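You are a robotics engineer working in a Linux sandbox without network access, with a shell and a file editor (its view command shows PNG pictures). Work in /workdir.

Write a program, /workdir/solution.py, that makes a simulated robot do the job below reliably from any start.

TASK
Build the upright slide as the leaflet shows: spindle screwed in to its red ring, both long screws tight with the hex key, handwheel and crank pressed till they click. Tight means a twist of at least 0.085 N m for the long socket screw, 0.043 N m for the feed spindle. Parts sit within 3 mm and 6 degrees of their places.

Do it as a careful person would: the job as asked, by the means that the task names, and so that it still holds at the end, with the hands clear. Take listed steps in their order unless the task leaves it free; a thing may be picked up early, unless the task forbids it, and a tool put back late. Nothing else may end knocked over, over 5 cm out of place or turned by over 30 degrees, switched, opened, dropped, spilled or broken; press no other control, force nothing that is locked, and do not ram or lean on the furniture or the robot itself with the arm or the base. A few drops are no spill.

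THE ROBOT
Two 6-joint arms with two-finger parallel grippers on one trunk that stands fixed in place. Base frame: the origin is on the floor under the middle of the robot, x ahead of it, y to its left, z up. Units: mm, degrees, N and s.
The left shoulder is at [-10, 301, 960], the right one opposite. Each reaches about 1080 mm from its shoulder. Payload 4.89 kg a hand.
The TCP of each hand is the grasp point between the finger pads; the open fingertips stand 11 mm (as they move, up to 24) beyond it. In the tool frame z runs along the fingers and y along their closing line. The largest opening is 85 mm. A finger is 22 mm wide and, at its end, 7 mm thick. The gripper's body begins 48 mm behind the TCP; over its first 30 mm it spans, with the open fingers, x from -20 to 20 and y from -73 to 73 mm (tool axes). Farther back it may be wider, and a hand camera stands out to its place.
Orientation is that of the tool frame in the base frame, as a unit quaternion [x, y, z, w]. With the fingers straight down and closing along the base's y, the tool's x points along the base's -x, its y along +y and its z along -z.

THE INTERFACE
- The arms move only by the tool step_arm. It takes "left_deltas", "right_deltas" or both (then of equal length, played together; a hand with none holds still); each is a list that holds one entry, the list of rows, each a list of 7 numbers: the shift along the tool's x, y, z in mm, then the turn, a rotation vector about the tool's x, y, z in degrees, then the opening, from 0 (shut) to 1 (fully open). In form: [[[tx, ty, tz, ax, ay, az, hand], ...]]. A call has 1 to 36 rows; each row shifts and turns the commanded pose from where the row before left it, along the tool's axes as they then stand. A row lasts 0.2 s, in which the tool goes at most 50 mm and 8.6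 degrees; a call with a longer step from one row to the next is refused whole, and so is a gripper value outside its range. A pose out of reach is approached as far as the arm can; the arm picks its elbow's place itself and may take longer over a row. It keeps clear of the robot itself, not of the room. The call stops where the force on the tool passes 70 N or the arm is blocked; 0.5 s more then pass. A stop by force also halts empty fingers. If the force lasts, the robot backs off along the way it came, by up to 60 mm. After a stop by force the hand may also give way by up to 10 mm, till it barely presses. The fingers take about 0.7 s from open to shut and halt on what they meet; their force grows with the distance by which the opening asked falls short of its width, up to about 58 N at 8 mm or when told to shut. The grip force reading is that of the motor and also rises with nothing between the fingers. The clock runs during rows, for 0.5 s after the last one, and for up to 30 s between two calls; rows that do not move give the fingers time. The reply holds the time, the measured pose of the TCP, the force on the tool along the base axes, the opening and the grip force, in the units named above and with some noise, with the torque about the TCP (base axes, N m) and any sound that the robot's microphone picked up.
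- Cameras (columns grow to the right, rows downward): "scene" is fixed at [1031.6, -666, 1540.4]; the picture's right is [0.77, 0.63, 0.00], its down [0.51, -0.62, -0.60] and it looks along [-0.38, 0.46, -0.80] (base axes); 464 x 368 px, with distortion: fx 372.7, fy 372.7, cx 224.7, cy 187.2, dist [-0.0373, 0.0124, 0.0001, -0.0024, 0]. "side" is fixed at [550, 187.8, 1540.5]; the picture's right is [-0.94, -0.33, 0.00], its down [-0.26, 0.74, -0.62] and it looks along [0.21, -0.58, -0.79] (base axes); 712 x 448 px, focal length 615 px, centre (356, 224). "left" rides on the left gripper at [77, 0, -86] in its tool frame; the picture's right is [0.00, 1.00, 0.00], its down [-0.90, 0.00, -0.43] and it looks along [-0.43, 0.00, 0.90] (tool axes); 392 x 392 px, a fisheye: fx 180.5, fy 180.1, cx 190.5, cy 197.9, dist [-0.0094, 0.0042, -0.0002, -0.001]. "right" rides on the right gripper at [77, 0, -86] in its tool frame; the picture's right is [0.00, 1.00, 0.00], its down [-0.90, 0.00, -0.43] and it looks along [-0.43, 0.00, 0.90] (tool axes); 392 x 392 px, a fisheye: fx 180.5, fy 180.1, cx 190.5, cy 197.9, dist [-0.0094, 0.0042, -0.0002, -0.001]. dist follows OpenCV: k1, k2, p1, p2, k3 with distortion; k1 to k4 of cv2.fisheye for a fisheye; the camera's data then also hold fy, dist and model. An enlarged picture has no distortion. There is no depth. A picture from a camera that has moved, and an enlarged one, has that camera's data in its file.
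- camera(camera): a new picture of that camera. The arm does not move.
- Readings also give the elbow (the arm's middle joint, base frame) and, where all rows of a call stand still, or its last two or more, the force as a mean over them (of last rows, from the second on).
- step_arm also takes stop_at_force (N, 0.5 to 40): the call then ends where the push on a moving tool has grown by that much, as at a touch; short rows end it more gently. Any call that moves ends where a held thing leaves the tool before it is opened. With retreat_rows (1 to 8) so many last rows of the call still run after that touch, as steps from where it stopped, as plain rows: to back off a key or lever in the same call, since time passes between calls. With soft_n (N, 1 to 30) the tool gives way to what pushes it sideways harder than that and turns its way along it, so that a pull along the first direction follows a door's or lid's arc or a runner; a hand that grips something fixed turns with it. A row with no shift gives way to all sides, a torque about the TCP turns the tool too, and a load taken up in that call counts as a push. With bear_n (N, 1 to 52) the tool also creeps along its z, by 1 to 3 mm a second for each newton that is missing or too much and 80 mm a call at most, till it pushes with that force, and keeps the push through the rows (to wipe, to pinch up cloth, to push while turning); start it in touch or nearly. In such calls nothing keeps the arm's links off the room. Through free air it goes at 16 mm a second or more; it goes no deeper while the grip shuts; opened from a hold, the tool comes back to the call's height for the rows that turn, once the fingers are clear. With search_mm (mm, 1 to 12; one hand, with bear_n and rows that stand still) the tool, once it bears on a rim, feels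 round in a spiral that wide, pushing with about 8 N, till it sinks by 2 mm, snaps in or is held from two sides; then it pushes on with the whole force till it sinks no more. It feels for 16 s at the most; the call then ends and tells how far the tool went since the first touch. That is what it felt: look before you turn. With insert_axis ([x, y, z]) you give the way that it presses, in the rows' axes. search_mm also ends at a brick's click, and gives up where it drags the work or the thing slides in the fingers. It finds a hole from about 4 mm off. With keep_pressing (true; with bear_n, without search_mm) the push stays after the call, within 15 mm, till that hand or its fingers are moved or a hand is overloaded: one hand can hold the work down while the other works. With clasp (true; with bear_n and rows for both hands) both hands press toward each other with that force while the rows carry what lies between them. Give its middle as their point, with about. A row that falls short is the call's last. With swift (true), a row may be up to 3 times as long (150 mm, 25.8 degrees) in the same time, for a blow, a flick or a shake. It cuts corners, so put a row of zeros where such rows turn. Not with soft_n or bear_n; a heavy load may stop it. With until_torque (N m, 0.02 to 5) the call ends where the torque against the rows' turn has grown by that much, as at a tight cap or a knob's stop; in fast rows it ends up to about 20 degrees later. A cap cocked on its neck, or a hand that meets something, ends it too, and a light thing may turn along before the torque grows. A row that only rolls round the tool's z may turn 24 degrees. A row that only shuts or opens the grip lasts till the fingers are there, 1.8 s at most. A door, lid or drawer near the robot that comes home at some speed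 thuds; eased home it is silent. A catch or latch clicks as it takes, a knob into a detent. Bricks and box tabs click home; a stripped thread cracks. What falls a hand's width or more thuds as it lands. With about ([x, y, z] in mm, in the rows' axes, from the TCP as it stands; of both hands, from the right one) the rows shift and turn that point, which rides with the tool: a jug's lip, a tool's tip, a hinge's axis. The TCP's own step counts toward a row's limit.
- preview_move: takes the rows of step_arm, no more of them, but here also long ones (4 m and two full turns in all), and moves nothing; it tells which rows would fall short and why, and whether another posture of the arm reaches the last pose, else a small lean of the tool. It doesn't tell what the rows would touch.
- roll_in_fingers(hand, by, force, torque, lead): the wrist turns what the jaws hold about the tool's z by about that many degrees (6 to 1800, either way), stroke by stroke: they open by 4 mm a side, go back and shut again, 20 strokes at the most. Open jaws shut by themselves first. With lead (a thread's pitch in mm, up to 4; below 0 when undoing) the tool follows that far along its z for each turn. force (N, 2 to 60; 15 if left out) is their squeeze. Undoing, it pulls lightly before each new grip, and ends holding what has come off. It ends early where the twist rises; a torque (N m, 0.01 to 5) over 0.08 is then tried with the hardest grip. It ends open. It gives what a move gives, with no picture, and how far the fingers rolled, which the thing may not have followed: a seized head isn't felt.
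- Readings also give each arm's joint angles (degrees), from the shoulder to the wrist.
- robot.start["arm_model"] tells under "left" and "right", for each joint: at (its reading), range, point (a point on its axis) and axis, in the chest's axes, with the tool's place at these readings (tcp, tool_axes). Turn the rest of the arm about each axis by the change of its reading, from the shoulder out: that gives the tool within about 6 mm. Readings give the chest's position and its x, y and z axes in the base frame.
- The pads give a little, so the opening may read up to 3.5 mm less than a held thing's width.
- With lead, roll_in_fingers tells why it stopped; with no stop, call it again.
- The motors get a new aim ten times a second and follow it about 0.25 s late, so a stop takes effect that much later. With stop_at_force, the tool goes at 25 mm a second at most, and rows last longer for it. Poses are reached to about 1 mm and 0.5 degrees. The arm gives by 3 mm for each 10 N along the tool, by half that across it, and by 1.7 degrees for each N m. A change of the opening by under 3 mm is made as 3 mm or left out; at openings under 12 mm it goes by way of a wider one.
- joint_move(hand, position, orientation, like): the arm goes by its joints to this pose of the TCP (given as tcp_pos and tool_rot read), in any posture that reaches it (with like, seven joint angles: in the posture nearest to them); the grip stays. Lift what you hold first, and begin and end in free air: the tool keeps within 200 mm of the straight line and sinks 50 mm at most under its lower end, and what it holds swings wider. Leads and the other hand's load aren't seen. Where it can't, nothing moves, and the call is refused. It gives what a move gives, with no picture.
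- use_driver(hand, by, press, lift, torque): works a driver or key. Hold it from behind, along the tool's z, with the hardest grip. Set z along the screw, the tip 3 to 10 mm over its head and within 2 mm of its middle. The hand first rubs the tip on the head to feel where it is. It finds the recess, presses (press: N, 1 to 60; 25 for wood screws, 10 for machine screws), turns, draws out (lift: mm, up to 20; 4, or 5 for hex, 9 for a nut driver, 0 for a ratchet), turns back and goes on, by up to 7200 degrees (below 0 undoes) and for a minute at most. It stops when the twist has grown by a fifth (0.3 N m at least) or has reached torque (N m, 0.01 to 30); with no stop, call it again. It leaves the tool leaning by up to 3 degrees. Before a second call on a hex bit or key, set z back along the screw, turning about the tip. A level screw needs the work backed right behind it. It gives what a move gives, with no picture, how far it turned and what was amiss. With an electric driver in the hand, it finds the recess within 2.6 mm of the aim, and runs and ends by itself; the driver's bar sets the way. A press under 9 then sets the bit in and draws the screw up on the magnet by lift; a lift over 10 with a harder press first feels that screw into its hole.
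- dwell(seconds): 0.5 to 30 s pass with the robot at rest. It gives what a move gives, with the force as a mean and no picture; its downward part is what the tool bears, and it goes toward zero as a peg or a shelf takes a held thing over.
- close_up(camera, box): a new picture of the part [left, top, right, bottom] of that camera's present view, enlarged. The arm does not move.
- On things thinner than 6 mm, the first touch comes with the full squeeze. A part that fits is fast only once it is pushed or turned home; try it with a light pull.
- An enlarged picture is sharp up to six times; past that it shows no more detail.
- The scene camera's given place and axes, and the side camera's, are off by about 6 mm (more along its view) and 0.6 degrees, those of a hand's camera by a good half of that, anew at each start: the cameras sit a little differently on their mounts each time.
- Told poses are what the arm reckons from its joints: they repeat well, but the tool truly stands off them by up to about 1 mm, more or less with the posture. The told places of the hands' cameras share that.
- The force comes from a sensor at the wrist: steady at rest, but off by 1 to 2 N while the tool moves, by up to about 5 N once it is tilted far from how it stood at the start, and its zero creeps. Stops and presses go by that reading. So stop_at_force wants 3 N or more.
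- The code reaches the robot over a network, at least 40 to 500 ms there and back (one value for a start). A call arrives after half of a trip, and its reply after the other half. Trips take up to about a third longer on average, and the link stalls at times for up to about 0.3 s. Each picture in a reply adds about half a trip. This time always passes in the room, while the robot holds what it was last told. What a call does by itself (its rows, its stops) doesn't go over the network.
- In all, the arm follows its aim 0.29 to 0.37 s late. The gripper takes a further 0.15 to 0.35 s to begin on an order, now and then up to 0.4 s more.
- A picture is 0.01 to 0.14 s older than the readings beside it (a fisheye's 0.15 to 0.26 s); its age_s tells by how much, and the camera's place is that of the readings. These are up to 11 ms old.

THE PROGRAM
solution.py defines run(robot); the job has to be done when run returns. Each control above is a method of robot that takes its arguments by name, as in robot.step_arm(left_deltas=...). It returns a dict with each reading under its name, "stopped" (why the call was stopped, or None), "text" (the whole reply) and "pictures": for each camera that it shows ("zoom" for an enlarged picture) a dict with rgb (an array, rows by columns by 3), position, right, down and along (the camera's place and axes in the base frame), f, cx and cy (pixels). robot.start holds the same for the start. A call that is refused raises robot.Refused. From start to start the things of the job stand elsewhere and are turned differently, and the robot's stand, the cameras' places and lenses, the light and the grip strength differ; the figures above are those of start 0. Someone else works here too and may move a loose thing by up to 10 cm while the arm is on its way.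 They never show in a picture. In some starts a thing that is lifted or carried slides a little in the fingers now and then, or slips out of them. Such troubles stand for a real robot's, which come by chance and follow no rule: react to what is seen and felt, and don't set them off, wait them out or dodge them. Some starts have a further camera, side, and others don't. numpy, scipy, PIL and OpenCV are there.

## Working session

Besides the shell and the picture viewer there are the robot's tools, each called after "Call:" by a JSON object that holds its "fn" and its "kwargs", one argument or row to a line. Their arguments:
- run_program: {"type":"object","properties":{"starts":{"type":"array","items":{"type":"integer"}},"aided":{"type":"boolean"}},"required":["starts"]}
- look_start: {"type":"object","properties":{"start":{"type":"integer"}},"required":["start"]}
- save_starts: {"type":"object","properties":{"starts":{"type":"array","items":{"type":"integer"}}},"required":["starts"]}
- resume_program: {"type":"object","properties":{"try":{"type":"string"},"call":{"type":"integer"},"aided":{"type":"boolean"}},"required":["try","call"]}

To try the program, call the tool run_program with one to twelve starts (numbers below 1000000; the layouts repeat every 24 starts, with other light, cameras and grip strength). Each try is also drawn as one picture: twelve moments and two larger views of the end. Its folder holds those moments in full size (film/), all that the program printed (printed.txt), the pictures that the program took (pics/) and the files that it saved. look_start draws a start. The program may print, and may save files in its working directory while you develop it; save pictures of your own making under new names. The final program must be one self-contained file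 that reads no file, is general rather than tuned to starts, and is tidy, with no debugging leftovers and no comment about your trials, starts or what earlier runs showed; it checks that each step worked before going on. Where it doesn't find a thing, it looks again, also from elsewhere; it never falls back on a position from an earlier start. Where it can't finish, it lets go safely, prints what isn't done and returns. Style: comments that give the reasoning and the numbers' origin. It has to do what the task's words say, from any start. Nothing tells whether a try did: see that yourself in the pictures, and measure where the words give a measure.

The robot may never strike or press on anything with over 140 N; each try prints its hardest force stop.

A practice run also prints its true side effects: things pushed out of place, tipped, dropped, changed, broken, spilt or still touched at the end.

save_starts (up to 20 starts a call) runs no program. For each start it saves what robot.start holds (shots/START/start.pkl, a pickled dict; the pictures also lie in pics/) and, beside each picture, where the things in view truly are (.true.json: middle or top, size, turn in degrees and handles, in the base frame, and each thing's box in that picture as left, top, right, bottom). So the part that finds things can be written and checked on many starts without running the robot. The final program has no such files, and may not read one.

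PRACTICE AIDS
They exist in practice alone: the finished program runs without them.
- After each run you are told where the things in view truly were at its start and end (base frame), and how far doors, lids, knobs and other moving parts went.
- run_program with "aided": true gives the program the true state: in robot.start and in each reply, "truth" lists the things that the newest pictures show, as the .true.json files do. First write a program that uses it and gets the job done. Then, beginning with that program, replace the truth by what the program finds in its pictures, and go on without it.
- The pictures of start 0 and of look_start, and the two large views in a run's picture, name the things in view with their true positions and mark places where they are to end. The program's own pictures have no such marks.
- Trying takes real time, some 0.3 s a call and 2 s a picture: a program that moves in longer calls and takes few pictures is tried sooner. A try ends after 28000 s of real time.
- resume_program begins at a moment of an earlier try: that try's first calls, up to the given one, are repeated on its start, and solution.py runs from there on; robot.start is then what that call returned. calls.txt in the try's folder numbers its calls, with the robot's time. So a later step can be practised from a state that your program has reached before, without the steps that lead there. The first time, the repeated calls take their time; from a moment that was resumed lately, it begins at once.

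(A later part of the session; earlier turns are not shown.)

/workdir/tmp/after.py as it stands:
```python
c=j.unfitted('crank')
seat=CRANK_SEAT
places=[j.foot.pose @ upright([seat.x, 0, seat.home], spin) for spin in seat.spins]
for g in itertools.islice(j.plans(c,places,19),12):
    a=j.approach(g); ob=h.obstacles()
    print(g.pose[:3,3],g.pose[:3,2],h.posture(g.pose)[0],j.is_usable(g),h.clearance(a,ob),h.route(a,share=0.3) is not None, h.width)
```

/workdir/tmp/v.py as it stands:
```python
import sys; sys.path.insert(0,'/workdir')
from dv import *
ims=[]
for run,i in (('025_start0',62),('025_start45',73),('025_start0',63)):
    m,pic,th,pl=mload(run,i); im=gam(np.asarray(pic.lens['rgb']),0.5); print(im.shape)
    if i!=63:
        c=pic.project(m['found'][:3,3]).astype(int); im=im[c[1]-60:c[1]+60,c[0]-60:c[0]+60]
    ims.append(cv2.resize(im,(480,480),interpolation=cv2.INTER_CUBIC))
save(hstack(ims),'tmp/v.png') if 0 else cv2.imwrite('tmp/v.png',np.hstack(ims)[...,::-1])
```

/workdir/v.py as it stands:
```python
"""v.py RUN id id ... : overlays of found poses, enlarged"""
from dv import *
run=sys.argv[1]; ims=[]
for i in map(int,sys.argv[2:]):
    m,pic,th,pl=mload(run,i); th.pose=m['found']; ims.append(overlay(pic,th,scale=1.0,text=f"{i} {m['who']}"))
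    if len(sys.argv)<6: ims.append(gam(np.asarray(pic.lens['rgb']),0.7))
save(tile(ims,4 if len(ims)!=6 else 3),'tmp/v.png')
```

```bash
cd /workdir && sed -n 130,340p p1_shapes.py
```

```text
    def rounded(self, xs, ys, zs, radius):
        """A block with rounded edges, which show only where they are part of its outline."""
        sides = np.array([xs, ys, zs], float)
        for along in range(3):
            for signs in itertools.product((-1, 1), repeat=2):
                outward = np.insert(signs, along, 0)
                middle = sides.mean(1) + outward * (np.ptp(sides, axis=1) / 2 - radius)
                half = np.eye(3)[along] * (np.ptp(sides[along]) / 2 - radius)
                self.fillets.append((middle - half, middle + half, radius, outward))
        return self.solid(*sides + np.array([0.3, -0.3]) * radius)

    def turned(self, *profile):
        """A body of revolution about z from its (radius, height) profile, bottom to top."""
        self.circles += [(np.array([0.0, 0.0, z]), radius, 0) for radius, z in profile]
        for (r0, z0), (r1, z1) in zip(profile, profile[1:]):
            radius = min(r0, r1)
            if z1 > z0:
                self.solid((-radius, radius), (-radius, radius), (z0, z1), is_round=True)
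                self.barrels += [(radius, z0, z1)] * (r0 == r1)
        return self

    def holes(self, xs, z, bore, mouth=None):
        """Holes along the x axis; where the mouth is chamfered, the bore begins that much deeper."""
        circles = [(bore, 0)] if mouth is None else [(bore, mouth - bore), (mouth, 0)]
        self.circles += [(np.array([x, 0.0, z]), *circle) for x in xs for circle in circles]
        return self

    @property
    def is_rod(self):
        return np.argmax(self.high - self.low) == 2

    def distance(self, points):
        """The signed distance of points, given in the shape's frame, from its surface."""
        halves, is_round = np.array(self.halves), np.array(self.is_round)
        offset = abs(points[..., None, :] - np.array(self.middles))
        beyond = offset - halves
        radial = np.hypot(offset[..., 0], offset[..., 1]) - halves[:, 0]
        beyond[..., 0] = np.where(is_round, radial, beyond[..., 0])
        beyond[..., 1] = np.where(is_round, -np.inf, beyond[..., 1])
        return (length(np.maximum(beyond, 0)) + np.minimum(beyond.max(-1), 0)).min(-1)

    def surface(self, spacing):
        """Points spread over the outside of every solid."""
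        points = []
        for middle, half, is_round in zip(self.middles, self.halves, self.is_round):
            axes = [np.linspace(-1, 1, int(np.ceil(2 * h / spacing)) + 1) for h in half]
            grid = np.stack(np.meshgrid(*axes), -1).reshape(-1, 3)
            grid = grid[abs(grid).max(1) == 1]
            if is_round:
                grid[:, :2] /= np.maximum(1, length(grid[:, :2]))[:, None]
            points.append(middle + grid * half)
        return np.vstack(points)

    def edges(self, eye, spacing):
        """Points on all edges and on the outlines seen from `eye`, with their tangents."""
        lines, points, tangents = list(self.lines), [], []
        for radius, z0, z1 in self.barrels:
            if length(eye[:2]) > radius:
                for side in (-1, 1):
                    angle = np.arctan2(eye[1], eye[0]) + side * np.arccos(radius / length(eye[:2]))
                    base = radius * np.array([np.cos(angle), np.sin(angle), 0])
                    lines.append((base + z0 * Z, base + z1 * Z))
        for start, end, radius, outward in self.fillets:
            normal = np.cross(end - start, eye - start)
            normal *= np.sign(normal @ outward) / length(normal)
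            if (normal * outward >= 0).all():
                lines.append((start + radius * normal, end + radius * normal))
        for start, end in lines:
            count = max(1, int(length(end - start) / spacing))
            points.append(start + np.outer((np.arange(count) + 0.5) / count, end - start))
            tangents.append(np.tile((end - start) / length(end - start), (count, 1)))
        for middle, radius, depth in self.circles:
            sight = eye - middle  # a sunk circle is drawn where it appears in the face
            middle = middle + depth * sight * [1, 1, 0] / max(sight[2], length(sight) / 3)
            # Small circles get more than their share of points: they mark where parts mate.
            count = 4 * max(8, int(np.pi * radius / spacing / 2))
            angles = np.arange(count) * 2 * np.pi / count
            outward = np.outer(np.cos(angles), X) + np.outer(np.sin(angles), Y)
            points.append(middle + radius * outward)
            tangents.append(np.cross(Z, outward))
        return np.vstack(points), np.vstack(tangents)


class Thing:
    """A shape at a pose, and the hole that it stands in, if any."""

    def __init__(self, shape, pose, name="", hole=None):
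        self.shape, self.pose, self.name, self.hole = shape, pose, name, hole
        self.has_fallen = False  # if so, it may lie any way up and on top of other things
        self.missed_at = []  # where it was thought to lie since then, but was not got hold of

    @property
    def position(self):
        return self.pose[:3, 3]

    @property
    def middle(self):
        return carry(self.pose, (self.shape.low + self.shape.high) / 2)

    @property
    def top(self):
        """The upper end of its axis."""
        return carry(self.pose, self.shape.high * Z)

    def corners(self):
        return carry(self.pose, list(itertools.product(*zip(self.shape.low, self.shape.high))))

    def distance(self, points, within=np.inf):
        """Signed distances; those of `within` and more are not worked out."""
        local = carry(inverse(self.pose), points)
        near = ((local > self.shape.low - within) & (local < self.shape.high + within)).all(-1)
        result = np.full(near.shape, float(within))
        if near.any():
            result[near] = self.shape.distance(local[near])
        return result


def suppose(thing, question, **changes):
    """The answer to a question if the thing had another pose or shape."""
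    was = {name: getattr(thing, name) for name in changes}
    vars(thing).update(changes)
    try:
        return question()
    finally:
        vars(thing).update(was)


def in_sight(points, eye, things):
    """Which points are not hidden from the eye by any of the things."""
    rays = eye - points
    # Fine steps near the point catch its own part; later ones are finer than a finger is thick.
    steps = np.concatenate([[0.7, 1.5, 2.5, 4], np.arange(6, length(rays).min() - 30, 4)])
    samples = points[:, None] + (rays / length(rays)[:, None])[:, None] * steps[:, None]
    seen = np.ones(len(points), bool)
    low, high = samples.min((0, 1)), samples.max((0, 1))
    for thing in things:
        corners = thing.corners()
        if (corners.max(0) > low).all() and (corners.min(0) < high).all():
            seen[seen] = (thing.distance(samples[seen], within=1) > -0.1).all(1)
    return seen


def face(*rims, bore=()):
    """Circles about the origin: the rims at the end of a rod and the mouth of a hole."""
    outer = max(*rims, *bore, 0)
    shape = Shape().solid((-outer, outer), (-outer, outer), (-0.1, 0), is_round=True)
    for circles in [*zip(rims), *[bore] * bool(bore)]:
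        shape.holes([0], 0, *circles)
    return shape


# The parts, as measured in enlarged pictures.  Each stands on its origin as it does in the
# finished slide, with x along the line of the columns and the table's slots toward -y.
COLUMN_OFFSET = 24.0
CRANK_OFFSET = 19.0
BOTH_COLUMNS = (-COLUMN_OFFSET, COLUMN_OFFSET)
SHAPES = {
    "foot": Shape().box((-58, 58), (-38, 38), (0, 22), 0.9).holes(BOTH_COLUMNS, 22, 7.1, 8.15),
    "column": Shape().turned((6.5, 0), (7, 0.5), (7, 99.5), (6.5, 100)).holes([0], 100, 3.2, 4.1),
    "buffer ring": Shape().turned((12, 0), (12, 7.8)).holes([0], 8, 7.2, 8.4),
    "table": Shape().box((-38, 38), (-21, 13), (0, 35.8)).holes(BOTH_COLUMNS, 36, 7.15)
                    .turned((9, 36), (9, 41.5), (8.5, 42)).holes([0], 42, 4.35, 5.7)
                    .holes(BOTH_COLUMNS, 0, 7.15).holes([0], 0, 5),
    "spindle": Shape().turned((4.2, 0), (5, 0.8), (5, 37.5), (9, 37.5), (9, 43.3), (5, 43.5),
                              (5, 75.3), (4, 75.5), (4, 84.1), (3.05, 85)),
    "thrust ring": Shape().turned((10, 0), (10, 6.6), (9.6, 7)).holes([0], 7, 5.1, 6.25),
    "head plate": Shape().box((-38, 38), (-16, 16), (0, 16), 0.8).holes([0], 16, 5.1, 5.9)
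                         .holes(BOTH_COLUMNS, 16, 3.3, 4).holes(BOTH_COLUMNS, 0, 7.6).holes([0], 0, 10.8),
    "screw": Shape().turned((2.4, 0), (3, 0.6), (3, 118), (5, 118), (5, 123.5), (4.5, 124))
                    .holes([0], 124, 2.8),
    "key": Shape().turned((2.7, 0), (2.7, 70), (7.7, 70), (7.7, 91))
                  .rounded((-34, 34), (-8, 8), (90, 106), 4),
    "collar": Shape().turned((13, 0), (13, 11.8)).holes([0], 12, 5.1, 5.7),
    "handwheel": Shape().turned((12, 0), (27, 6), (27, 15), (26, 16)).holes([0], 16, 4.05, 4.55)
                        .holes([CRANK_OFFSET], 16, 3.15).holes([0], 0, 4.3),
    "crank": Shape().turned((2.4, 0), (3, 0.6), (3, 8), (6.4, 8), (6.4, 34.2), (4.7, 36)),
}
# Faces to aim by.
FOOT_HOLE, PLATE_HOLE, CRANK_HOLE = face(bore=(7.1, 8.15)), face(bore=(3.3, 4)), face(3.15)
COLUMN_TOP, NUT_MOUTH = face(6.5, 7, bore=(3.2, 4.1)), face(8.5, 9, bore=(4.35, 5.7))
SCREW_HEAD, COLLAR_TOP = face(2.8, 4.5, 5), face(13, bore=(5.1, 5.7))
SPINDLE_TOP = face(3.05, 4).holes([0], -9.6, 5)
ROUND_PARTS = ("column", "buffer ring", "spindle", "thrust ring", "screw", "collar", "handwheel", "crank")
# The ways in which a part can lie, as a tilt and a roll about its own axis.  All but the first
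# come only of a fall; rings and columns are the same either way up.
UPRIGHT, ON_SIDE, ON_BACK = (0, 0), (90, 0), (180, 0)
LYING = {
    "foot": [UPRIGHT],
    "table": [UPRIGHT, ON_BACK, ON_SIDE, (90, 90), (90, 180), (90, 270)],
    "head plate": [UPRIGHT, ON_BACK, ON_SIDE, (90, 90)],
    "handwheel": [UPRIGHT, ON_BACK, ON_SIDE],
    "buffer ring": [UPRIGHT, ON_SIDE], "thrust ring": [UPRIGHT, ON_SIDE], "collar": [UPRIGHT, ON_SIDE],
    "column": [ON_SIDE, UPRIGHT], "screw": [ON_SIDE],
    "spindle": [(94, 0), UPRIGHT],  # it lies level on its ring, or 7 degrees down at the top
    "crank": [ON_SIDE, UPRIGHT, ON_BACK], "key": [(90, 90)],
}


@functools.lru_cache(None)
def rests(kind):
    """The poses in which a part can lie on z = 0, about the origin."""
    shape = SHAPES[kind]
    poses = [turn(Y, tilt) @ turn(Z, roll) for tilt, roll in LYING[kind]]
    return [shift([*-Thing(shape, pose).middle[:2], -carry(pose, shape.surface(2))[:, 2].min()]) @ pose
            for pose in poses]


def topple(kind, pose):
    """How far a part is tipped from the way it should lie: 1 for a quarter turn, 2 on its back."""
    return rests(kind)[0][2, 2] - pose[2, 2]
```

```bash
cd /workdir && python v.py runs/056_start269 28 31 43 && cat p5_grasp.py
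```

```text
Traceback (most recent call last):
  File "/workdir/v.py", line 5, in <module>
    m,pic,th,pl=mload(run,i); th.pose=m['found']; ims.append(overlay(pic,th,scale=1.0,text=f"{i} {m['who']}"))
                ~~~~~^^^^^^^
  File "/workdir/dv.py", line 23, in mload
    m=pickle.load(open(f'runs/{run}/m{i:03d}.pkl','rb'))
                  ~~~~^^^^^^^^^^^^^^^^^^^^^^^^^^^^^^^^^
FileNotFoundError: [Errno 2] No such file or directory: 'runs/runs/056_start269/m028.pkl'
```

View /workdir/tmp/v.png

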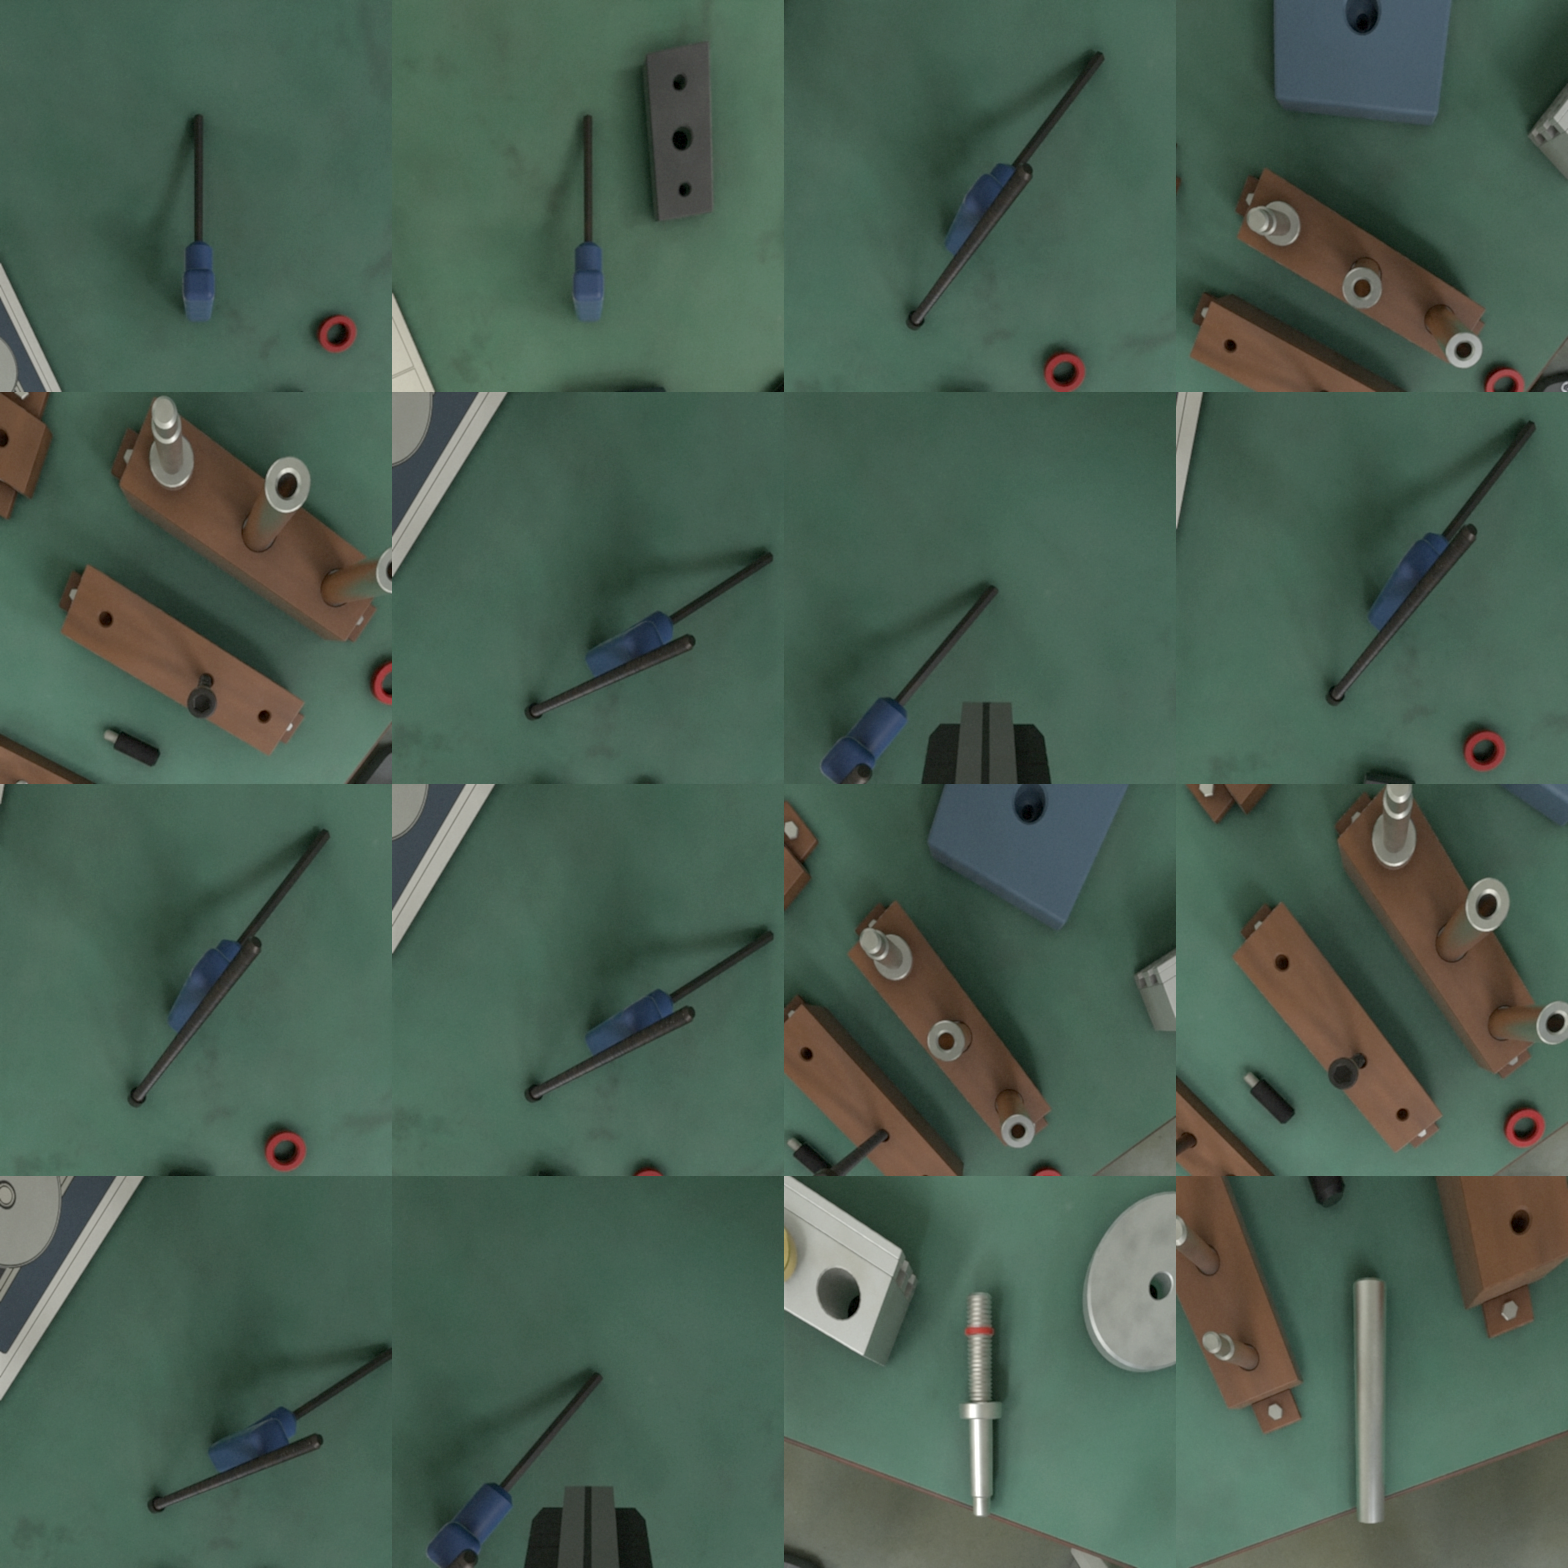

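```bash
cd /workdir && python v.py 056_start269 28 31 43 && cat p5_grasp.py && grep -n "def match_held" -A32 p3_bench.py
```

```text
# ----------------------------------------------------------------------------------- grasps

# The spot of a part that the pads hold, how far below it the fingertips reach, its width, and
# the direction in which they close; none means any diameter.  A part is fitted by its first
# grip, which is high enough for the fingers to clear what is built.  The others are for moving it.
Grip = namedtuple("Grip", "spot bite width direction", defaults=[None])
GRIPS = {
    "foot": [Grip((0, 0, 11), 9, 76, Y)],
    "column": [Grip((0, 0, z), 9, 14) for z in (90, 50, 10)],
    "buffer ring": [Grip((0, 0, 4), 4, 24)],
    "table": [Grip((0, -4, 28), 8, 34, Y), Grip((0, -4, 28), 8, 76, X)],
    "spindle": [Grip((0, 0, z), 7, 10) for z in (69, 20, 8)],
    "thrust ring": [Grip((0, 0, 4), 4, 20)],
    "head plate": [Grip((0, 0, 8), 6, 32, Y), Grip((0, 0, 8), 6, 76, X)],
    "screw": [Grip((0, 0, 121), 7, 10), *[Grip((0, 0, z), 7, 6) for z in (60, 95, 30, 8)]],
    # Gripped lengthwise, the key's handle hides none of its shaft from the camera.
    "key": [Grip((0, 0, 98), 22, 68, X), Grip((0, 0, 98), 22, 16, Y),
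            *[Grip((0, 0, z), 7, 5.4) for z in (55, 30, 10)]],
    "collar": [Grip((0, 0, 6), 4, 26)],
    "handwheel": [Grip((0, 0, 10), 7, 54)],
    "crank": [Grip((0, 0, 28), 7, 13), Grip((0, 0, 28), 7, 36, Z)],
}
PAD_HALF_WIDTH = 11
HOVER = 25  # the last stretch down to a part is guarded
LEAST_GAP = 2.0  # places are known to about 1 mm
# How much wider than the part the fingers open, and how far aside they stand, as room gets tight.
SQUEEZES = ((14, 0), (7, 0), (7, 1), (7, -1), (7, 2.5), (7, -2.5), (7, 4), (7, -4))
RELEASE_GAP, TOPPLE_GAP = 4, 10  # on each side of a part that is let go at rest, or to fall over
Grasp = namedtuple("Grasp", "pose width opening hold")
EVERY_SPIN = range(0, 360, 15)


def grasp_pose(part, grip, yaw, lean, floor):
    """The tool's pose for a grasp whose fingertips stay above `floor`."""
    tip = tip_reach(grip.width)
    spot, axes = carry(part.pose, grip.spot), tool_pose((0, 0, 0), yaw, lean)[:3, :3]
    closing = axes[:, 1] if part.pose[2, 2] < 0.9 else 0 * Y
    spot += closing * (closing @ (part.middle - spot))
    if grip.direction is not None:  # a toppled block would wedge deep between the fingers
        spot[2] = max(spot[2], part.corners()[:, 2].max() - 14)
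    slope = axes[2, 0]
    # Leaning pads reach down only with one corner, so that is the one to put beside the spot.
    position = spot - axes @ [-np.clip(14 * slope, -7, 7), 0, tip - 3]
    corner = axes @ [-PAD_HALF_WIDTH * np.sign(slope), 0, tip]
    position[2] = max(floor, spot[2] - grip.bite) - corner[2]
    # What leans in its rack is taken at that lean, so that it comes to lie along the fingers.
    askew = np.cross(Z, part.pose[:3, 2]) * (part.pose[2, 2] > 0.9)
    return turn(askew, np.degrees(1), spot) @ tool_pose(position, yaw, lean)


def closing_yaws(part, direction, first):
    """The hand's yaws at which level pads lie flat on the part; `first` is one for a round part."""
    axis = part.pose[:3, 2]
    if direction is None:
        return first + np.arange(0, 360, 10) if abs(axis[2]) > 0.9 else (heading(axis), heading(-axis))
    normal = part.pose[:3, :3] @ direction
    return (heading(normal) + 90, heading(normal) - 90) if abs(normal[2]) < 0.2 else ()


def grasps(hand, part, leans, grip, margin=ARM_MARGIN):
    """The grasps that the arm reaches and that have room, roomiest first for each lean in turn."""
    bench = hand.bench
    obstacles, with_bench = hand.obstacles(ignore=[part, bench.fixtures[0]]), hand.obstacles(ignore=[part])

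    def with_room(centred):
        for slack, aside in SQUEEZES:
            pose, opening = centred @ shift(aside * X), min(grip.width + slack, FULL_OPENING)
            pose[2, 3] = centred[2, 3]
            gap = min(hand.clearance(shift(z * Z) @ pose, obstacles, opening, None, 10, margin)
                      for z in (0, HOVER))
            if gap >= LEAST_GAP and hand.clearance(pose, with_bench, opening, None, 1, margin) > 0:
                cost = (length(rotation_between(hand.pose, pose)) / 90 - gap - slack / 3 + abs(aside)
                        + 2 * (not sees_from_above(hand, pose, part.middle)))
                return [(cost, Grasp(pose, grip.width, opening, inverse(pose) @ part.pose))]
            if gap < -2 and (slack, aside) == SQUEEZES[1]:
                break
        return []

    bottom = max(bench.height, part.corners()[:, 2].min())
    for lean, floor in itertools.product(leans, (1.2, 4)):
        # Yaws count from the racks, so that the fingers fit in between them.
        options = [option for yaw in closing_yaws(part, grip.direction, heading(bench.frame[:3, 0]))
                   for option in with_room(grasp_pose(part, grip, yaw, lean, bottom + floor))]
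        yield from (grasp for _, grasp in sorted(options, key=lambda option: option[0]))


def sees_from_above(hand, pose, point):
    """Whether the arm can hold its camera straight over a point with the hand turned like this."""
    return hand.posture(moved_to(pose, point + 160 * Z - pose[:3, :3] @ hand.mount[:3, 3])) is not None


def best_placing(hand, part, hold, width, places, lift):
    """Of these poses for a held part, the one that leaves the hand the most room; None if none does."""
    obstacles, best, best_cost = hand.obstacles(ignore=[part]), None, np.inf
    opening, leeway = min(width + 2 * RELEASE_GAP, FULL_OPENING), hand.leeway
    for place in places:
        pose = place @ inverse(hold)
        roll, _ = hand.posture(pose) or (np.inf, None)
        points_down = pose[2, 2] < -0.17
        if abs(roll) < ROLL_LIMIT + 3 * leeway and points_down and hand.posture(shift(lift * Z) @ pose):
            # The fingertips may come as close to the bench as they were in picking the part up.
            gap = hand.clearance(shift(Z) @ pose, obstacles, opening, None, 8, ARM_MARGIN - 2 * leeway)
            cost = (abs(roll) / 90 - gap + 100 * length(place[2, :2]) * (place[2, 2] > 0.9)
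                    + 2 * (not sees_from_above(hand, pose, place[:3, 3] + 20 * Z)))
            if gap >= 1.5 - 0.5 * leeway and cost < best_cost:
                best, best_cost = place, cost
    return best
250:def match_held(picture, part, spot, may_have_turned):
251-    """Matches a part that the pads hold at a spot: as it was grasped, slid down, or anyhow.
252-
253-    The pads leave it a shift along them and a turn about the closing line.  From the camera, a
254-    slide down looks much like a shift across, so the plainest account that fits is taken.
255-    """
256-    (x, y, z), spot = picture.tool[:3, :3].T, carry(part.pose, spot)
257-    slight = [Play(x, 1.5, spot), Play(y, 1)] * may_have_turned
258-    if may_have_turned and (part.name not in ROUND_PARTS or part.pose[:3, 2] @ z > -0.9):
259-        slight.insert(0, Play(z, 1.5, spot))
260-    lean = [Play(y, 4, spot), Play(x, 1.2)] * may_have_turned
261-    accounts = [(0, lean + [Play(z, 0.6)]), (0.03, lean + [Play(-Z, 20)])]
262-    accounts += [(0.1, [Play(y, 15, spot), Play(x, 8), Play(z, 15)])] * may_have_turned
263-    results = []
264-    for doubt, plays in accounts:
265-        found = match(picture, part, slight + plays)
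266-        strain = ((found.amounts / [play.span for play in slight + plays]) ** 2).sum()
267-        results.append((found.quality - doubt - 0.02 * strain, found))
268-    return max(results, key=lambda result: result[0])[1]
```

View /workdir/tmp/v.png

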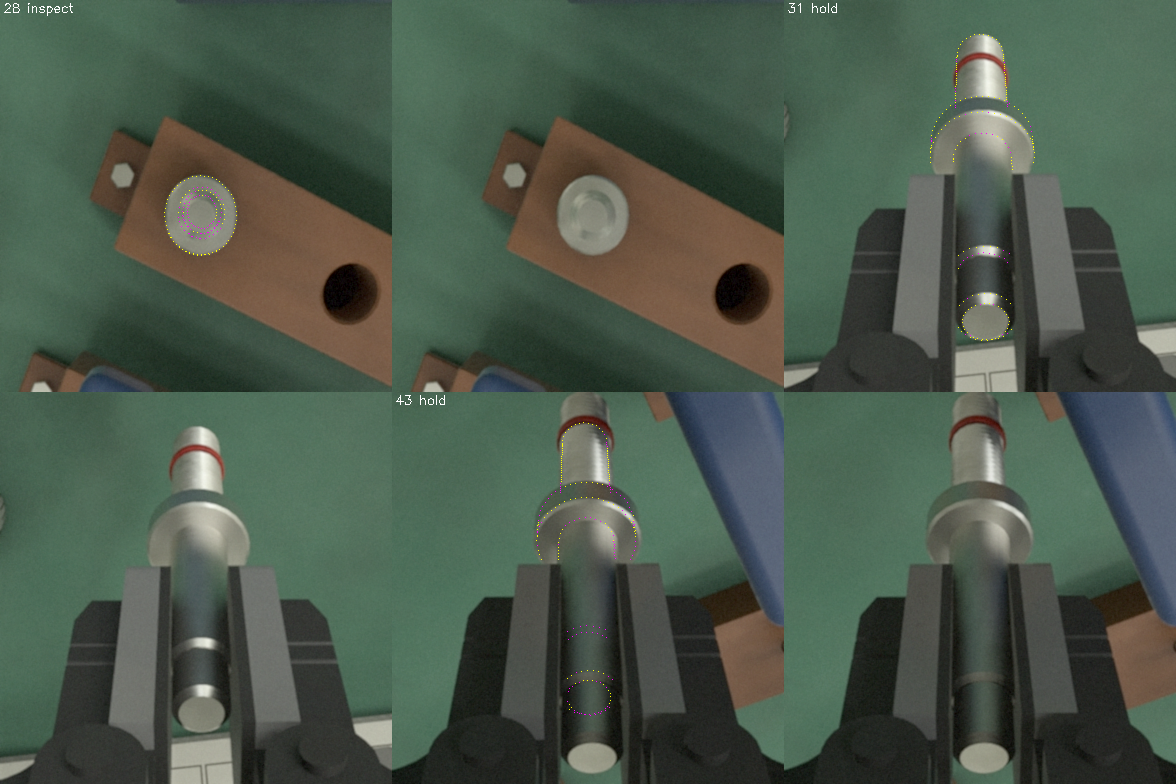

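```bash
cd /workdir && grep -n "attempt\|setback\|RAISED\|survey\|pick\|find_again" runs/056_start281/log.txt | cut -c1-260 | (head -24; echo ...; tail -45)
```

```text
16:[  50.3| 24] attempt ('=======', 'find_bench', [], True) cpu 3.3
29:[  89.8| 49] survey [('foot', [879.0, -165.0, 752.0]), ('table', [763.0, -258.0, 762.0]), ('handwheel', [749.0, -327.0, 749.0]), ('head plate', [652.0, -429.0, 749.0]), ('collar', [645.0, -259.0, 747.0]), ('crank', [837.0, -257.0, 747.0]), ('buffer ring', [
31:[ 110.3| 51]   match3 find_again foot q0.99 [-0.68 -0.49  0.49] [ 878.43 -164.63  740.85] 
34:[ 126.3| 58] pick ('foot', '[ 878.43 -164.63  755.55] z[-0.  0. -1.] yaw 98', 85, 'w', 75.9, 'hold', '[ 0.18  0.   14.45] z[ 0. -0. -1.] yaw -180') cpu 0.0
41:[ 145.5| 70]   match5 find_again foot q0.99 [ 0.01 -0.21  0.03] [ 843.88 -179.16  740.85] 
42:[ 145.5| 70] attempt ('=======', 'ready_foot', [], True) cpu 20.9
44:[ 149.3| 72]   match6 find_again crank q0.87 [-0.15  0.01  0.21] [ 818.75 -256.66  747.18] 
45:[ 149.3| 72]   match7 find_again face q0.64 [-0.3   6.23 -0.25] [ 860.96 -258.07  747.18] 
46:[ 149.3| 72]   match8 find_again crank q0.87 [-0.15  0.01  0.21] [ 818.75 -256.66  747.18] 
47:[ 149.3| 72]   match9 find_again face q0.54 [-0.37  6.93 -0.28] [ 861.65 -258.12  747.18] 
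48:[ 149.3| 72] attempt ('=======', 'lay_out', [], True) cpu 2.9
53:[ 168.9| 80] pick ('column', '[684.19 -89.17 848.97] z[-0.  0. -1.] yaw 140', 28, 'w', 13.9, 'hold', '[ -0.75  -0.   104.25] z[ 0.    0.01 -1.  ] yaw 50') cpu 0.0
55:[ 178.2| 84]   match11 find_again foot q0.99 [-0.04  0.17 -0.38] [ 844.05 -179.55  740.85] 
65:[ 199.1| 97] attempt ('=======', 'fit', [('column', -24.0)], True) cpu 2.4
70:[ 214.6|105] pick ('column', '[728.96 -89.2  848.97] z[ 0.  0. -1.] yaw 10', 28, 'w', 13.5, 'hold', '[ -0.09   0.   103.85] z[ 0.    0.01 -1.  ] yaw -80') cpu 0.0
72:[ 222.4|109]   match16 find_again foot q0.99 [ 0.05 -0.38  0.49] [ 843.67 -179.06  740.85] 
82:[ 242.1|121] attempt ('=======', 'fit', [('column', 24.0)], True) cpu 2.1
84:[ 249.3|125]   match20 find_again buffer ring q1.00 [0.03 0.17] [ 814.37 -440.25  740.85] 
87:[ 264.3|132] pick ('buffer ring', '[ 813.58 -439.59  766.35] z[ 0.13 -0.11 -0.98] yaw -40', 38, 'w', 24.1, 'hold', '[ 3.15 -0.   24.98] z[-0.17 -0.   -0.99] yaw -40') cpu 0.0
89:[ 270.3|135]   match21 find_again foot q0.98 [-0.06 -0.25 -0.25] [ 843.42 -179.31  740.85] 
100:[ 299.8|149] attempt ('=======', 'fit', [('buffer ring', -24.0)], True) cpu 2.7
102:[ 304.2|152]   match24 find_again buffer ring q0.98 [0.23 0.75] [ 650.85 -141.77  740.85] 
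105:[ 319.4|159] pick ('buffer ring', '[ 650.85 -141.77  764.79] z[ 0. -0. -1.] yaw -80', 38, 'w', 23.8, 'hold', '[ 0.11  0.   24.15] z[ 0. -0. -1.] yaw -80') cpu 0.0
107:[ 325.7|162]   match25 find_again foot q0.99 [-0.05  0.63 -0.01] [ 844.06 -179.32  740.85] 
...
ch
410:[1297.5|552]   match107 find_again crank q1.00 [ 0.25 -0.3   2.45] [ 846.43 -217.74  747.18] 
411:[1297.5|552]   match108 find_again face q0.00 [0. 0. 0.] [ 811.1  -225.31  747.18] 
412:[1297.5|552] relocate RAISED the crank is out of reach
413:[1297.5|552] ##   setback: the crank is out of reach
415:[1309.7|557]   match109 find_again crank q0.95 [ 0.16 -0.07 -0.5 ] [ 846.35 -218.19  747.18] 
416:[1309.7|557]   match110 find_again face q0.00 [0. 0. 0.] [ 810.8  -222.93  747.18] 
417:[1309.7|557] relocate RAISED the crank is out of reach
418:[1309.7|557] ##   setback: the crank is out of reach
420:[1320.0|562]   match111 find_again crank q1.00 [-0.44 -0.28  2.9 ] [ 846.09 -215.42  747.18] 
421:[1320.0|562]   match112 find_again face q0.00 [0. 0. 0.] [ 810.74 -223.49  747.18] 
422:[1320.0|562] relocate RAISED the crank is out of reach
423:[1320.0|562] ##   setback: the crank is out of reach
425:[1330.2|567]   match113 find_again crank q0.96 [-0.22  0.3  -4.26] [ 846.39 -219.75  747.18] 
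426:[1330.2|567]   match114 find_again face q0.00 [0. 0. 0.] [ 810.44 -220.45  747.18] 
427:[1330.2|567] relocate RAISED the crank is out of reach
428:[1330.2|567] ##   setback: the crank is out of reach
430:[1340.6|572]   match115 find_again crank q1.00 [ 0.54 -0.54  6.43] [ 845.83 -213.15  747.18] 
431:[1340.6|572]   match116 find_again face q0.00 [0. 0. 0.] [ 810.73 -224.65  747.18] 
432:[1340.6|572] relocate RAISED the crank is out of reach
433:[1340.6|572] ##   setback: the crank is out of reach
435:[1350.9|577]   match117 find_again crank q1.00 [-0.51  0.6  -4.74] [ 846.45 -218.05  747.18] 
436:[1350.9|577]   match118 find_again face q0.00 [0. 0. 0.] [ 810.21 -218.38  747.18] 
437:[1350.9|577] relocate RAISED the crank is out of reach
438:[1350.9|577] ##   setback: the crank is out of reach
440:[1361.2|582]   match119 find_again crank q1.00 [ 0.35  1.03 -8.41] [ 847.46 -226.35  747.18] 
441:[1361.2|582]   match120 find_again face q0.00 [0. 0. 0.] [ 810.79 -222.96  747.18] 
442:[1361.2|582] relocate RAISED the crank is out of reach
443:[1361.2|582] ##   setback: the crank is out of reach
445:[1371.5|587]   match121 find_again crank q1.00 [-0.16 -0.86  7.41] [ 846.61 -218.98  747.18] 
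446:[1371.5|587]   match122 find_again face q0.00 [0. 0. 0.] [ 811.83 -231.48  747.18] 
447:[1371.5|587] relocate RAISED the crank is out of reach
448:[1371.5|587] ##   setback: the crank is out of reach
449:[1371.5|587] attempt ('=======', 'fit', [('crank', 19.0)], False) cpu 23.6
```

```bash
cd /workdir && cat d26.py; echo ------; cat d28.py; echo -----; cat hooks.py
```

```text
from plan_test import *
import dv
np.set_printoptions(precision=1,suppress=True)
m,pic,thing,_=mload('055_start258',58)
j=world(18); b=j.bench; h=j.hand
b.set_frame(shift([0,0,0.75])@b.frame); set_leaflet(b,18)
foot=Thing(SHAPES['foot'],upright([895.9,-281.08,740.75],-84),'foot')
j.built=[foot]
def add(k,x,z):
    j.built.append(Thing(SHAPES[k],foot.pose@shift([x,0,z]),k))
for x in BOTH_COLUMNS: add('column',x,12); add('buffer ring',x,22)
add('table',0,30); add('spindle',0,61); add('thrust ring',0,104.5); add('head plate',0,108)
screws=[p for p in b.parts if p.name=='screw']
b.parts=j.built+screws+[j.key]+[Thing(SHAPES['handwheel'],upright([744,-275,740.75]),'handwheel'),Thing(SHAPES['collar'],upright([949,-138,740.75]),'collar'),Thing(SHAPES['crank'],upright([771,-205,740.75],57)@rests('crank')[0],'crank')]
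setpose(h,m['tool']); h.reply['right_gripper_width']=9.5; h.reply['right_joint angles']=[0]*7
s=screws[0]; s.hole=None; h.held=s; h.hold=h.rough_hold=inverse(m['tool'])@m['found']; s.pose=m['found']
print(h.pose,h.shoulder)
places=[foot.pose@upright([-24,0,12],sp) for sp in EVERY_SPIN]
place=j.placing(places,124)
goal=shift(130*Z)@place@inverse(h.hold); print(goal,h.posture(goal) and h.posture(goal)[0])
ob=h.obstacles(); load=h.load()
print('clear',h.clearance(h.pose,ob,load=load),h.clearance(goal,ob,load=load),h.arm_gap(h.pose,ob,60),h.arm_gap(goal,ob,60))
r=h.route(goal); print(r and [(l[0][:3,3],l[1],l[2]) for l in r])
for z in range(950,1100,25): print(z,h.raised(h.pose,z)[:3,3],h.clearance(h.raised(h.pose,z),ob,load=load), h.raised(goal,z)[:3,3])
start=h.pose
for z in range(944,1100,25):
    a,c=h.raised(start,z),h.raised(goal,z)
    for u,v in ((start,a),(a,c),(c,goal)):
        ps=between(u,v); print(z,[(round(h.clearance(p,ob,load=load,margin=6),1) if h.posture(p) else None) for p in ps])
for sw in (8,-8):
    aside=turn(Z,sw,h.shoulder)@start
    print(sw,[(round(h.clearance(p,ob,load=load,margin=6),1) if h.posture(p) else None) for p in between(start,aside)])
    for z in (1094,1044):
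        a,c=h.raised(aside,z),h.raised(goal,z)
        for u,v in ((aside,a),(a,c),(c,goal)):
            print('  ',z,[(round(h.clearance(p,ob,load=load,margin=6),1) if h.posture(p) else None) for p in between(u,v)])
t=time.time(); r=h.route(goal,share=NARROW_WAY); print([(l.end[:3,3],l.spin,l.gap,l.lack) for l in r],time.time()-t)
t=time.time(); r=h.detour(goal); print([(l.end[:3,3],l.spin,l.gap,l.lack) for l in r],time.time()-t)
------
import mock,sys
from mock import *
seed=int(sys.argv[1])
old=Job.attempt
def att(s,step):
    G['ATTEMPTS']=2
    r=old(s,step)
    if not r:
        b=s.bench
        for p in b.parts: sys.stdout.write(f"{p.name} {carry(inverse(b.frame),p.middle).round()} base {p.middle.round()} reach {length((p.middle-s.hand.shoulder)[:2]):.0f} yaw {heading(p.pose[:3,0]):.0f} {p in s.built}\n")
        sys.stdout.write(f"leaflet {b.fixtures[-1].corners()[:4].round().tolist()}\n")
        G['JOB']=s; raise KeyError
    return r
Job.attempt=att
try: simulate(seed)
except KeyError: pass
j=G['JOB']; h=j.hand; b=j.bench
exec(open('tmp/after.py').read())
-----


# ---- development hooks (never part of the final program)
import pickle as _pk, time as _time, traceback as _tb, sys as _sys
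_LOG = open('log.txt', 'w'); _N = [0]; _R = {}; _KEEP = []
np.set_printoptions(precision=2, suppress=True, linewidth=220)
def _log(*a):
    print(f"[{_R.get('t', 0):6.1f}|{_R.get('n', 0):3d}]", *a, file=_LOG); _LOG.flush()
_print = print
def print(*a, **k):
    _print(*a, **k)
    if 'file' not in k: _log('##', *a)
class _Robot:
    def __init__(s, r): s._r = r; s.start = r.start; s.Refused = r.Refused
    def __getattr__(s, name):
        def f(**k):
            r = getattr(s._r, name)(**k); _R['n'] = _R.get('n', 0) + 1; _R['t'] = r.get('time', _R.get('t', 0))
            if r.get('truth'): _R['truth'] = r['truth']
            h = _R.get('hand')
            if h and name not in ('close_up', 'camera') and (set(k) - {h + '_deltas'} or r['stopped'] or [l for l in r['text'].split('\n') if l and not l.startswith(('left', 'right', 'time', 'chest', 'stopped'))]):
                _log('   ', name, {a: b for a, b in k.items() if 'deltas' not in a and a != 'hand'}, r[h + '_tcp_pos'], 'F', r[h + '_ft_force'], 'T', r[h + '_torque'], 'w', r[h + '_gripper_width'], (r['stopped'] or '')[:70],
                     *[l for l in r['text'].split('\n') if not l.startswith(('left', 'right', 'time', 'chest', 'stopped'))])
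            return r
        return f
def _truth(p):
    T = [t for t in _R.get('truth', []) if 'centre' in t]
    if not T: return ''
    t = min(T, key=lambda t: length(np.array(t['centre']) - p))
    return f"truth {t['name']} {np.array(t['centre']) - p} tilt {t.get('tilt')}" if length(np.array(t['centre']) - p) < 15 else ''
_match = match
def match(picture, thing, plays):
    m = _match(picture, thing, plays); who = _sys._getframe(1).f_code.co_name
    if who == 'match_held': return m
    if who == '<genexpr>' or who == 'match_lying':
        f = _sys._getframe(1)
        while f.f_code.co_name in ('<genexpr>', 'match_lying'): f = f.f_back
        who = f.f_code.co_name
    if who in ('recognise', 'sight'): return m
    _record(picture, thing, plays, m, who); return m
_match_held = match_held
def match_held(picture, part, spot, free):
    m = _match_held(picture, part, spot, free); _record(picture, part, [], m, 'hold' if free else 'seat'); return m
def _record(picture, thing, plays, m, who):
    _N[0] += 1; name = thing.name or 'face'
    _log(f"  match{_N[0]} {who} {name} q{m.quality:.2f}", m.amounts, m.pose[:3, 3], _truth(Thing(thing.shape, m.pose).middle) if thing.name else '')
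    try:
        was = thing.pose; thing.pose = m.pose; o = Outline(picture, thing, [Play(X, 1)], np.zeros(1)); thing.pose = was
        im = (255 * (np.asarray(picture.lens['rgb']) / 255.) ** 0.7).astype(np.uint8)
        if len(o.points):
            px, n, _ = o.at(np.zeros(1))
            for p, st in zip(px, picture.edge_strength(px, n, 1)): cv2.circle(im, tuple(int(v) for v in np.round(p)), 0, (255, 255, 0) if st > 0.25 else (255, 0, 255), -1)
        cv2.putText(im, f"{_N[0]} {who} {name} {m.quality:.2f}", (3, 14), 0, 0.5, (255, 255, 255))
        cv2.imwrite(f'm{_N[0]:03d}.jpg', im[..., ::-1], [1, 92])
        sh = lambda s: next((k for k, v in SHAPES.items() if v is s), None) or vars(s)
        _pk.dump(dict(who=who, lens=picture.lens, pose=picture.pose, tool=picture.tool, name=thing.name, shape=vars(thing.shape), start=was, found=m.pose, plays=[tuple(p) for p in plays],
                      blockers=[(vars(b.shape), b.pose) for b in picture.blockers if b is not thing]), open(f'm{_N[0]:03d}.pkl', 'wb'))
    except Exception: _log(_tb.format_exc())
    return m
def _wrap(cls, name, show=lambda s, a, r: r):
    old = getattr(cls, name)
    def new(s, *a, **k):
        if cls is Job and s.hand: _R['hand'] = s.hand.name
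        t = _time.process_time()
        try: r = old(s, *a, **k)
        except Setback as e: _log(name, 'RAISED', e); raise
        _log(name, show(s, a, r), f'cpu {_time.process_time() - t:.1f}'); return r
    setattr(cls, name, new)
def _p(T): return None if T is None else f"{T[:3, 3]} z{T[:3, 2]} yaw {heading(-T[:3, 0]):.0f}"
_wrap(Job, 'pick', lambda s, a, r: (a[0].name, _p(a[1].pose), a[1].opening, 'w', s.hand.width, 'hold', _p(s.hand.hold)))
_wrap(Job, 'survey', lambda s, a, r: [(p.name, p.middle.round().tolist()) for p in s.bench.parts if not p.hole and p not in s.built])
_wrap(Job, 'lower_onto', lambda s, a, r: ('miss', s.hand.held.position - a[0][:3, 3]))
_wrap(Hand, 'touch'); _wrap(Job, 'relocate', lambda s, a, r: (a[0].name, a[0].middle)); _wrap(Job, 'stand', lambda s, a, r: (a[0].name, a[0].middle))
_wrap(Job, 'attempt', lambda s, a, r: ('=======', getattr(a[0], 'func', a[0]).__name__, [x[:2] for x in getattr(a[0], 'args', ())[:1] if isinstance(x, tuple)], r))
_wrap(Job, 'pull_tight'); _wrap(Job, 'shed')
_wrap(Hand, 'calibrate', lambda s, a, r: ((inverse(NOMINAL_MOUNT) @ s.mount)[:3, 3], rotation_between(NOMINAL_MOUNT, s.mount), r[0, 2] - 104))
_wrap(Hand, 'measure_hold', lambda s, a, r: (r, _p(s.hold)))
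_wrap(Hand, 'look', lambda s, a, r: f"tilt {np.degrees(np.arccos((r.eye - a[0])[2] / length(r.eye - a[0]))):.0f} dist {length(r.eye - a[0]):.0f} f {r.lens['f']:.0f}")
_settle, _follow = Hand.settle, Hand.follow
def _s(s, goal, point=(0, 0, 0), **k):
    out = []
    def note(): out.append(f"{carry(goal, point) - carry(s.pose, point)} {length(rotation_between(s.pose, goal)):.2f}")
    def f(*a, **kw): r = _follow(s, *a, **kw); note(); return r
    note(); s.follow = f
    try: _settle(s, goal, point, **k)
    finally: del s.follow; _log('  settle', *out)
Hand.settle = _s
_confirm = Hand.confirm
def _c(s, goal):
    d, a = length((goal - s.pose)[:3, 3]), length(rotation_between(s.pose, goal))
    if d > 3.5 or a > 1.8: _log(f'  confirm {d:.1f} mm {a:.1f} deg')
    _confirm(s, goal)
Hand.confirm = _c
_run = run
def run(robot):
    try: _run(_Robot(robot))
    except Exception: _log(_tb.format_exc()); raise
```

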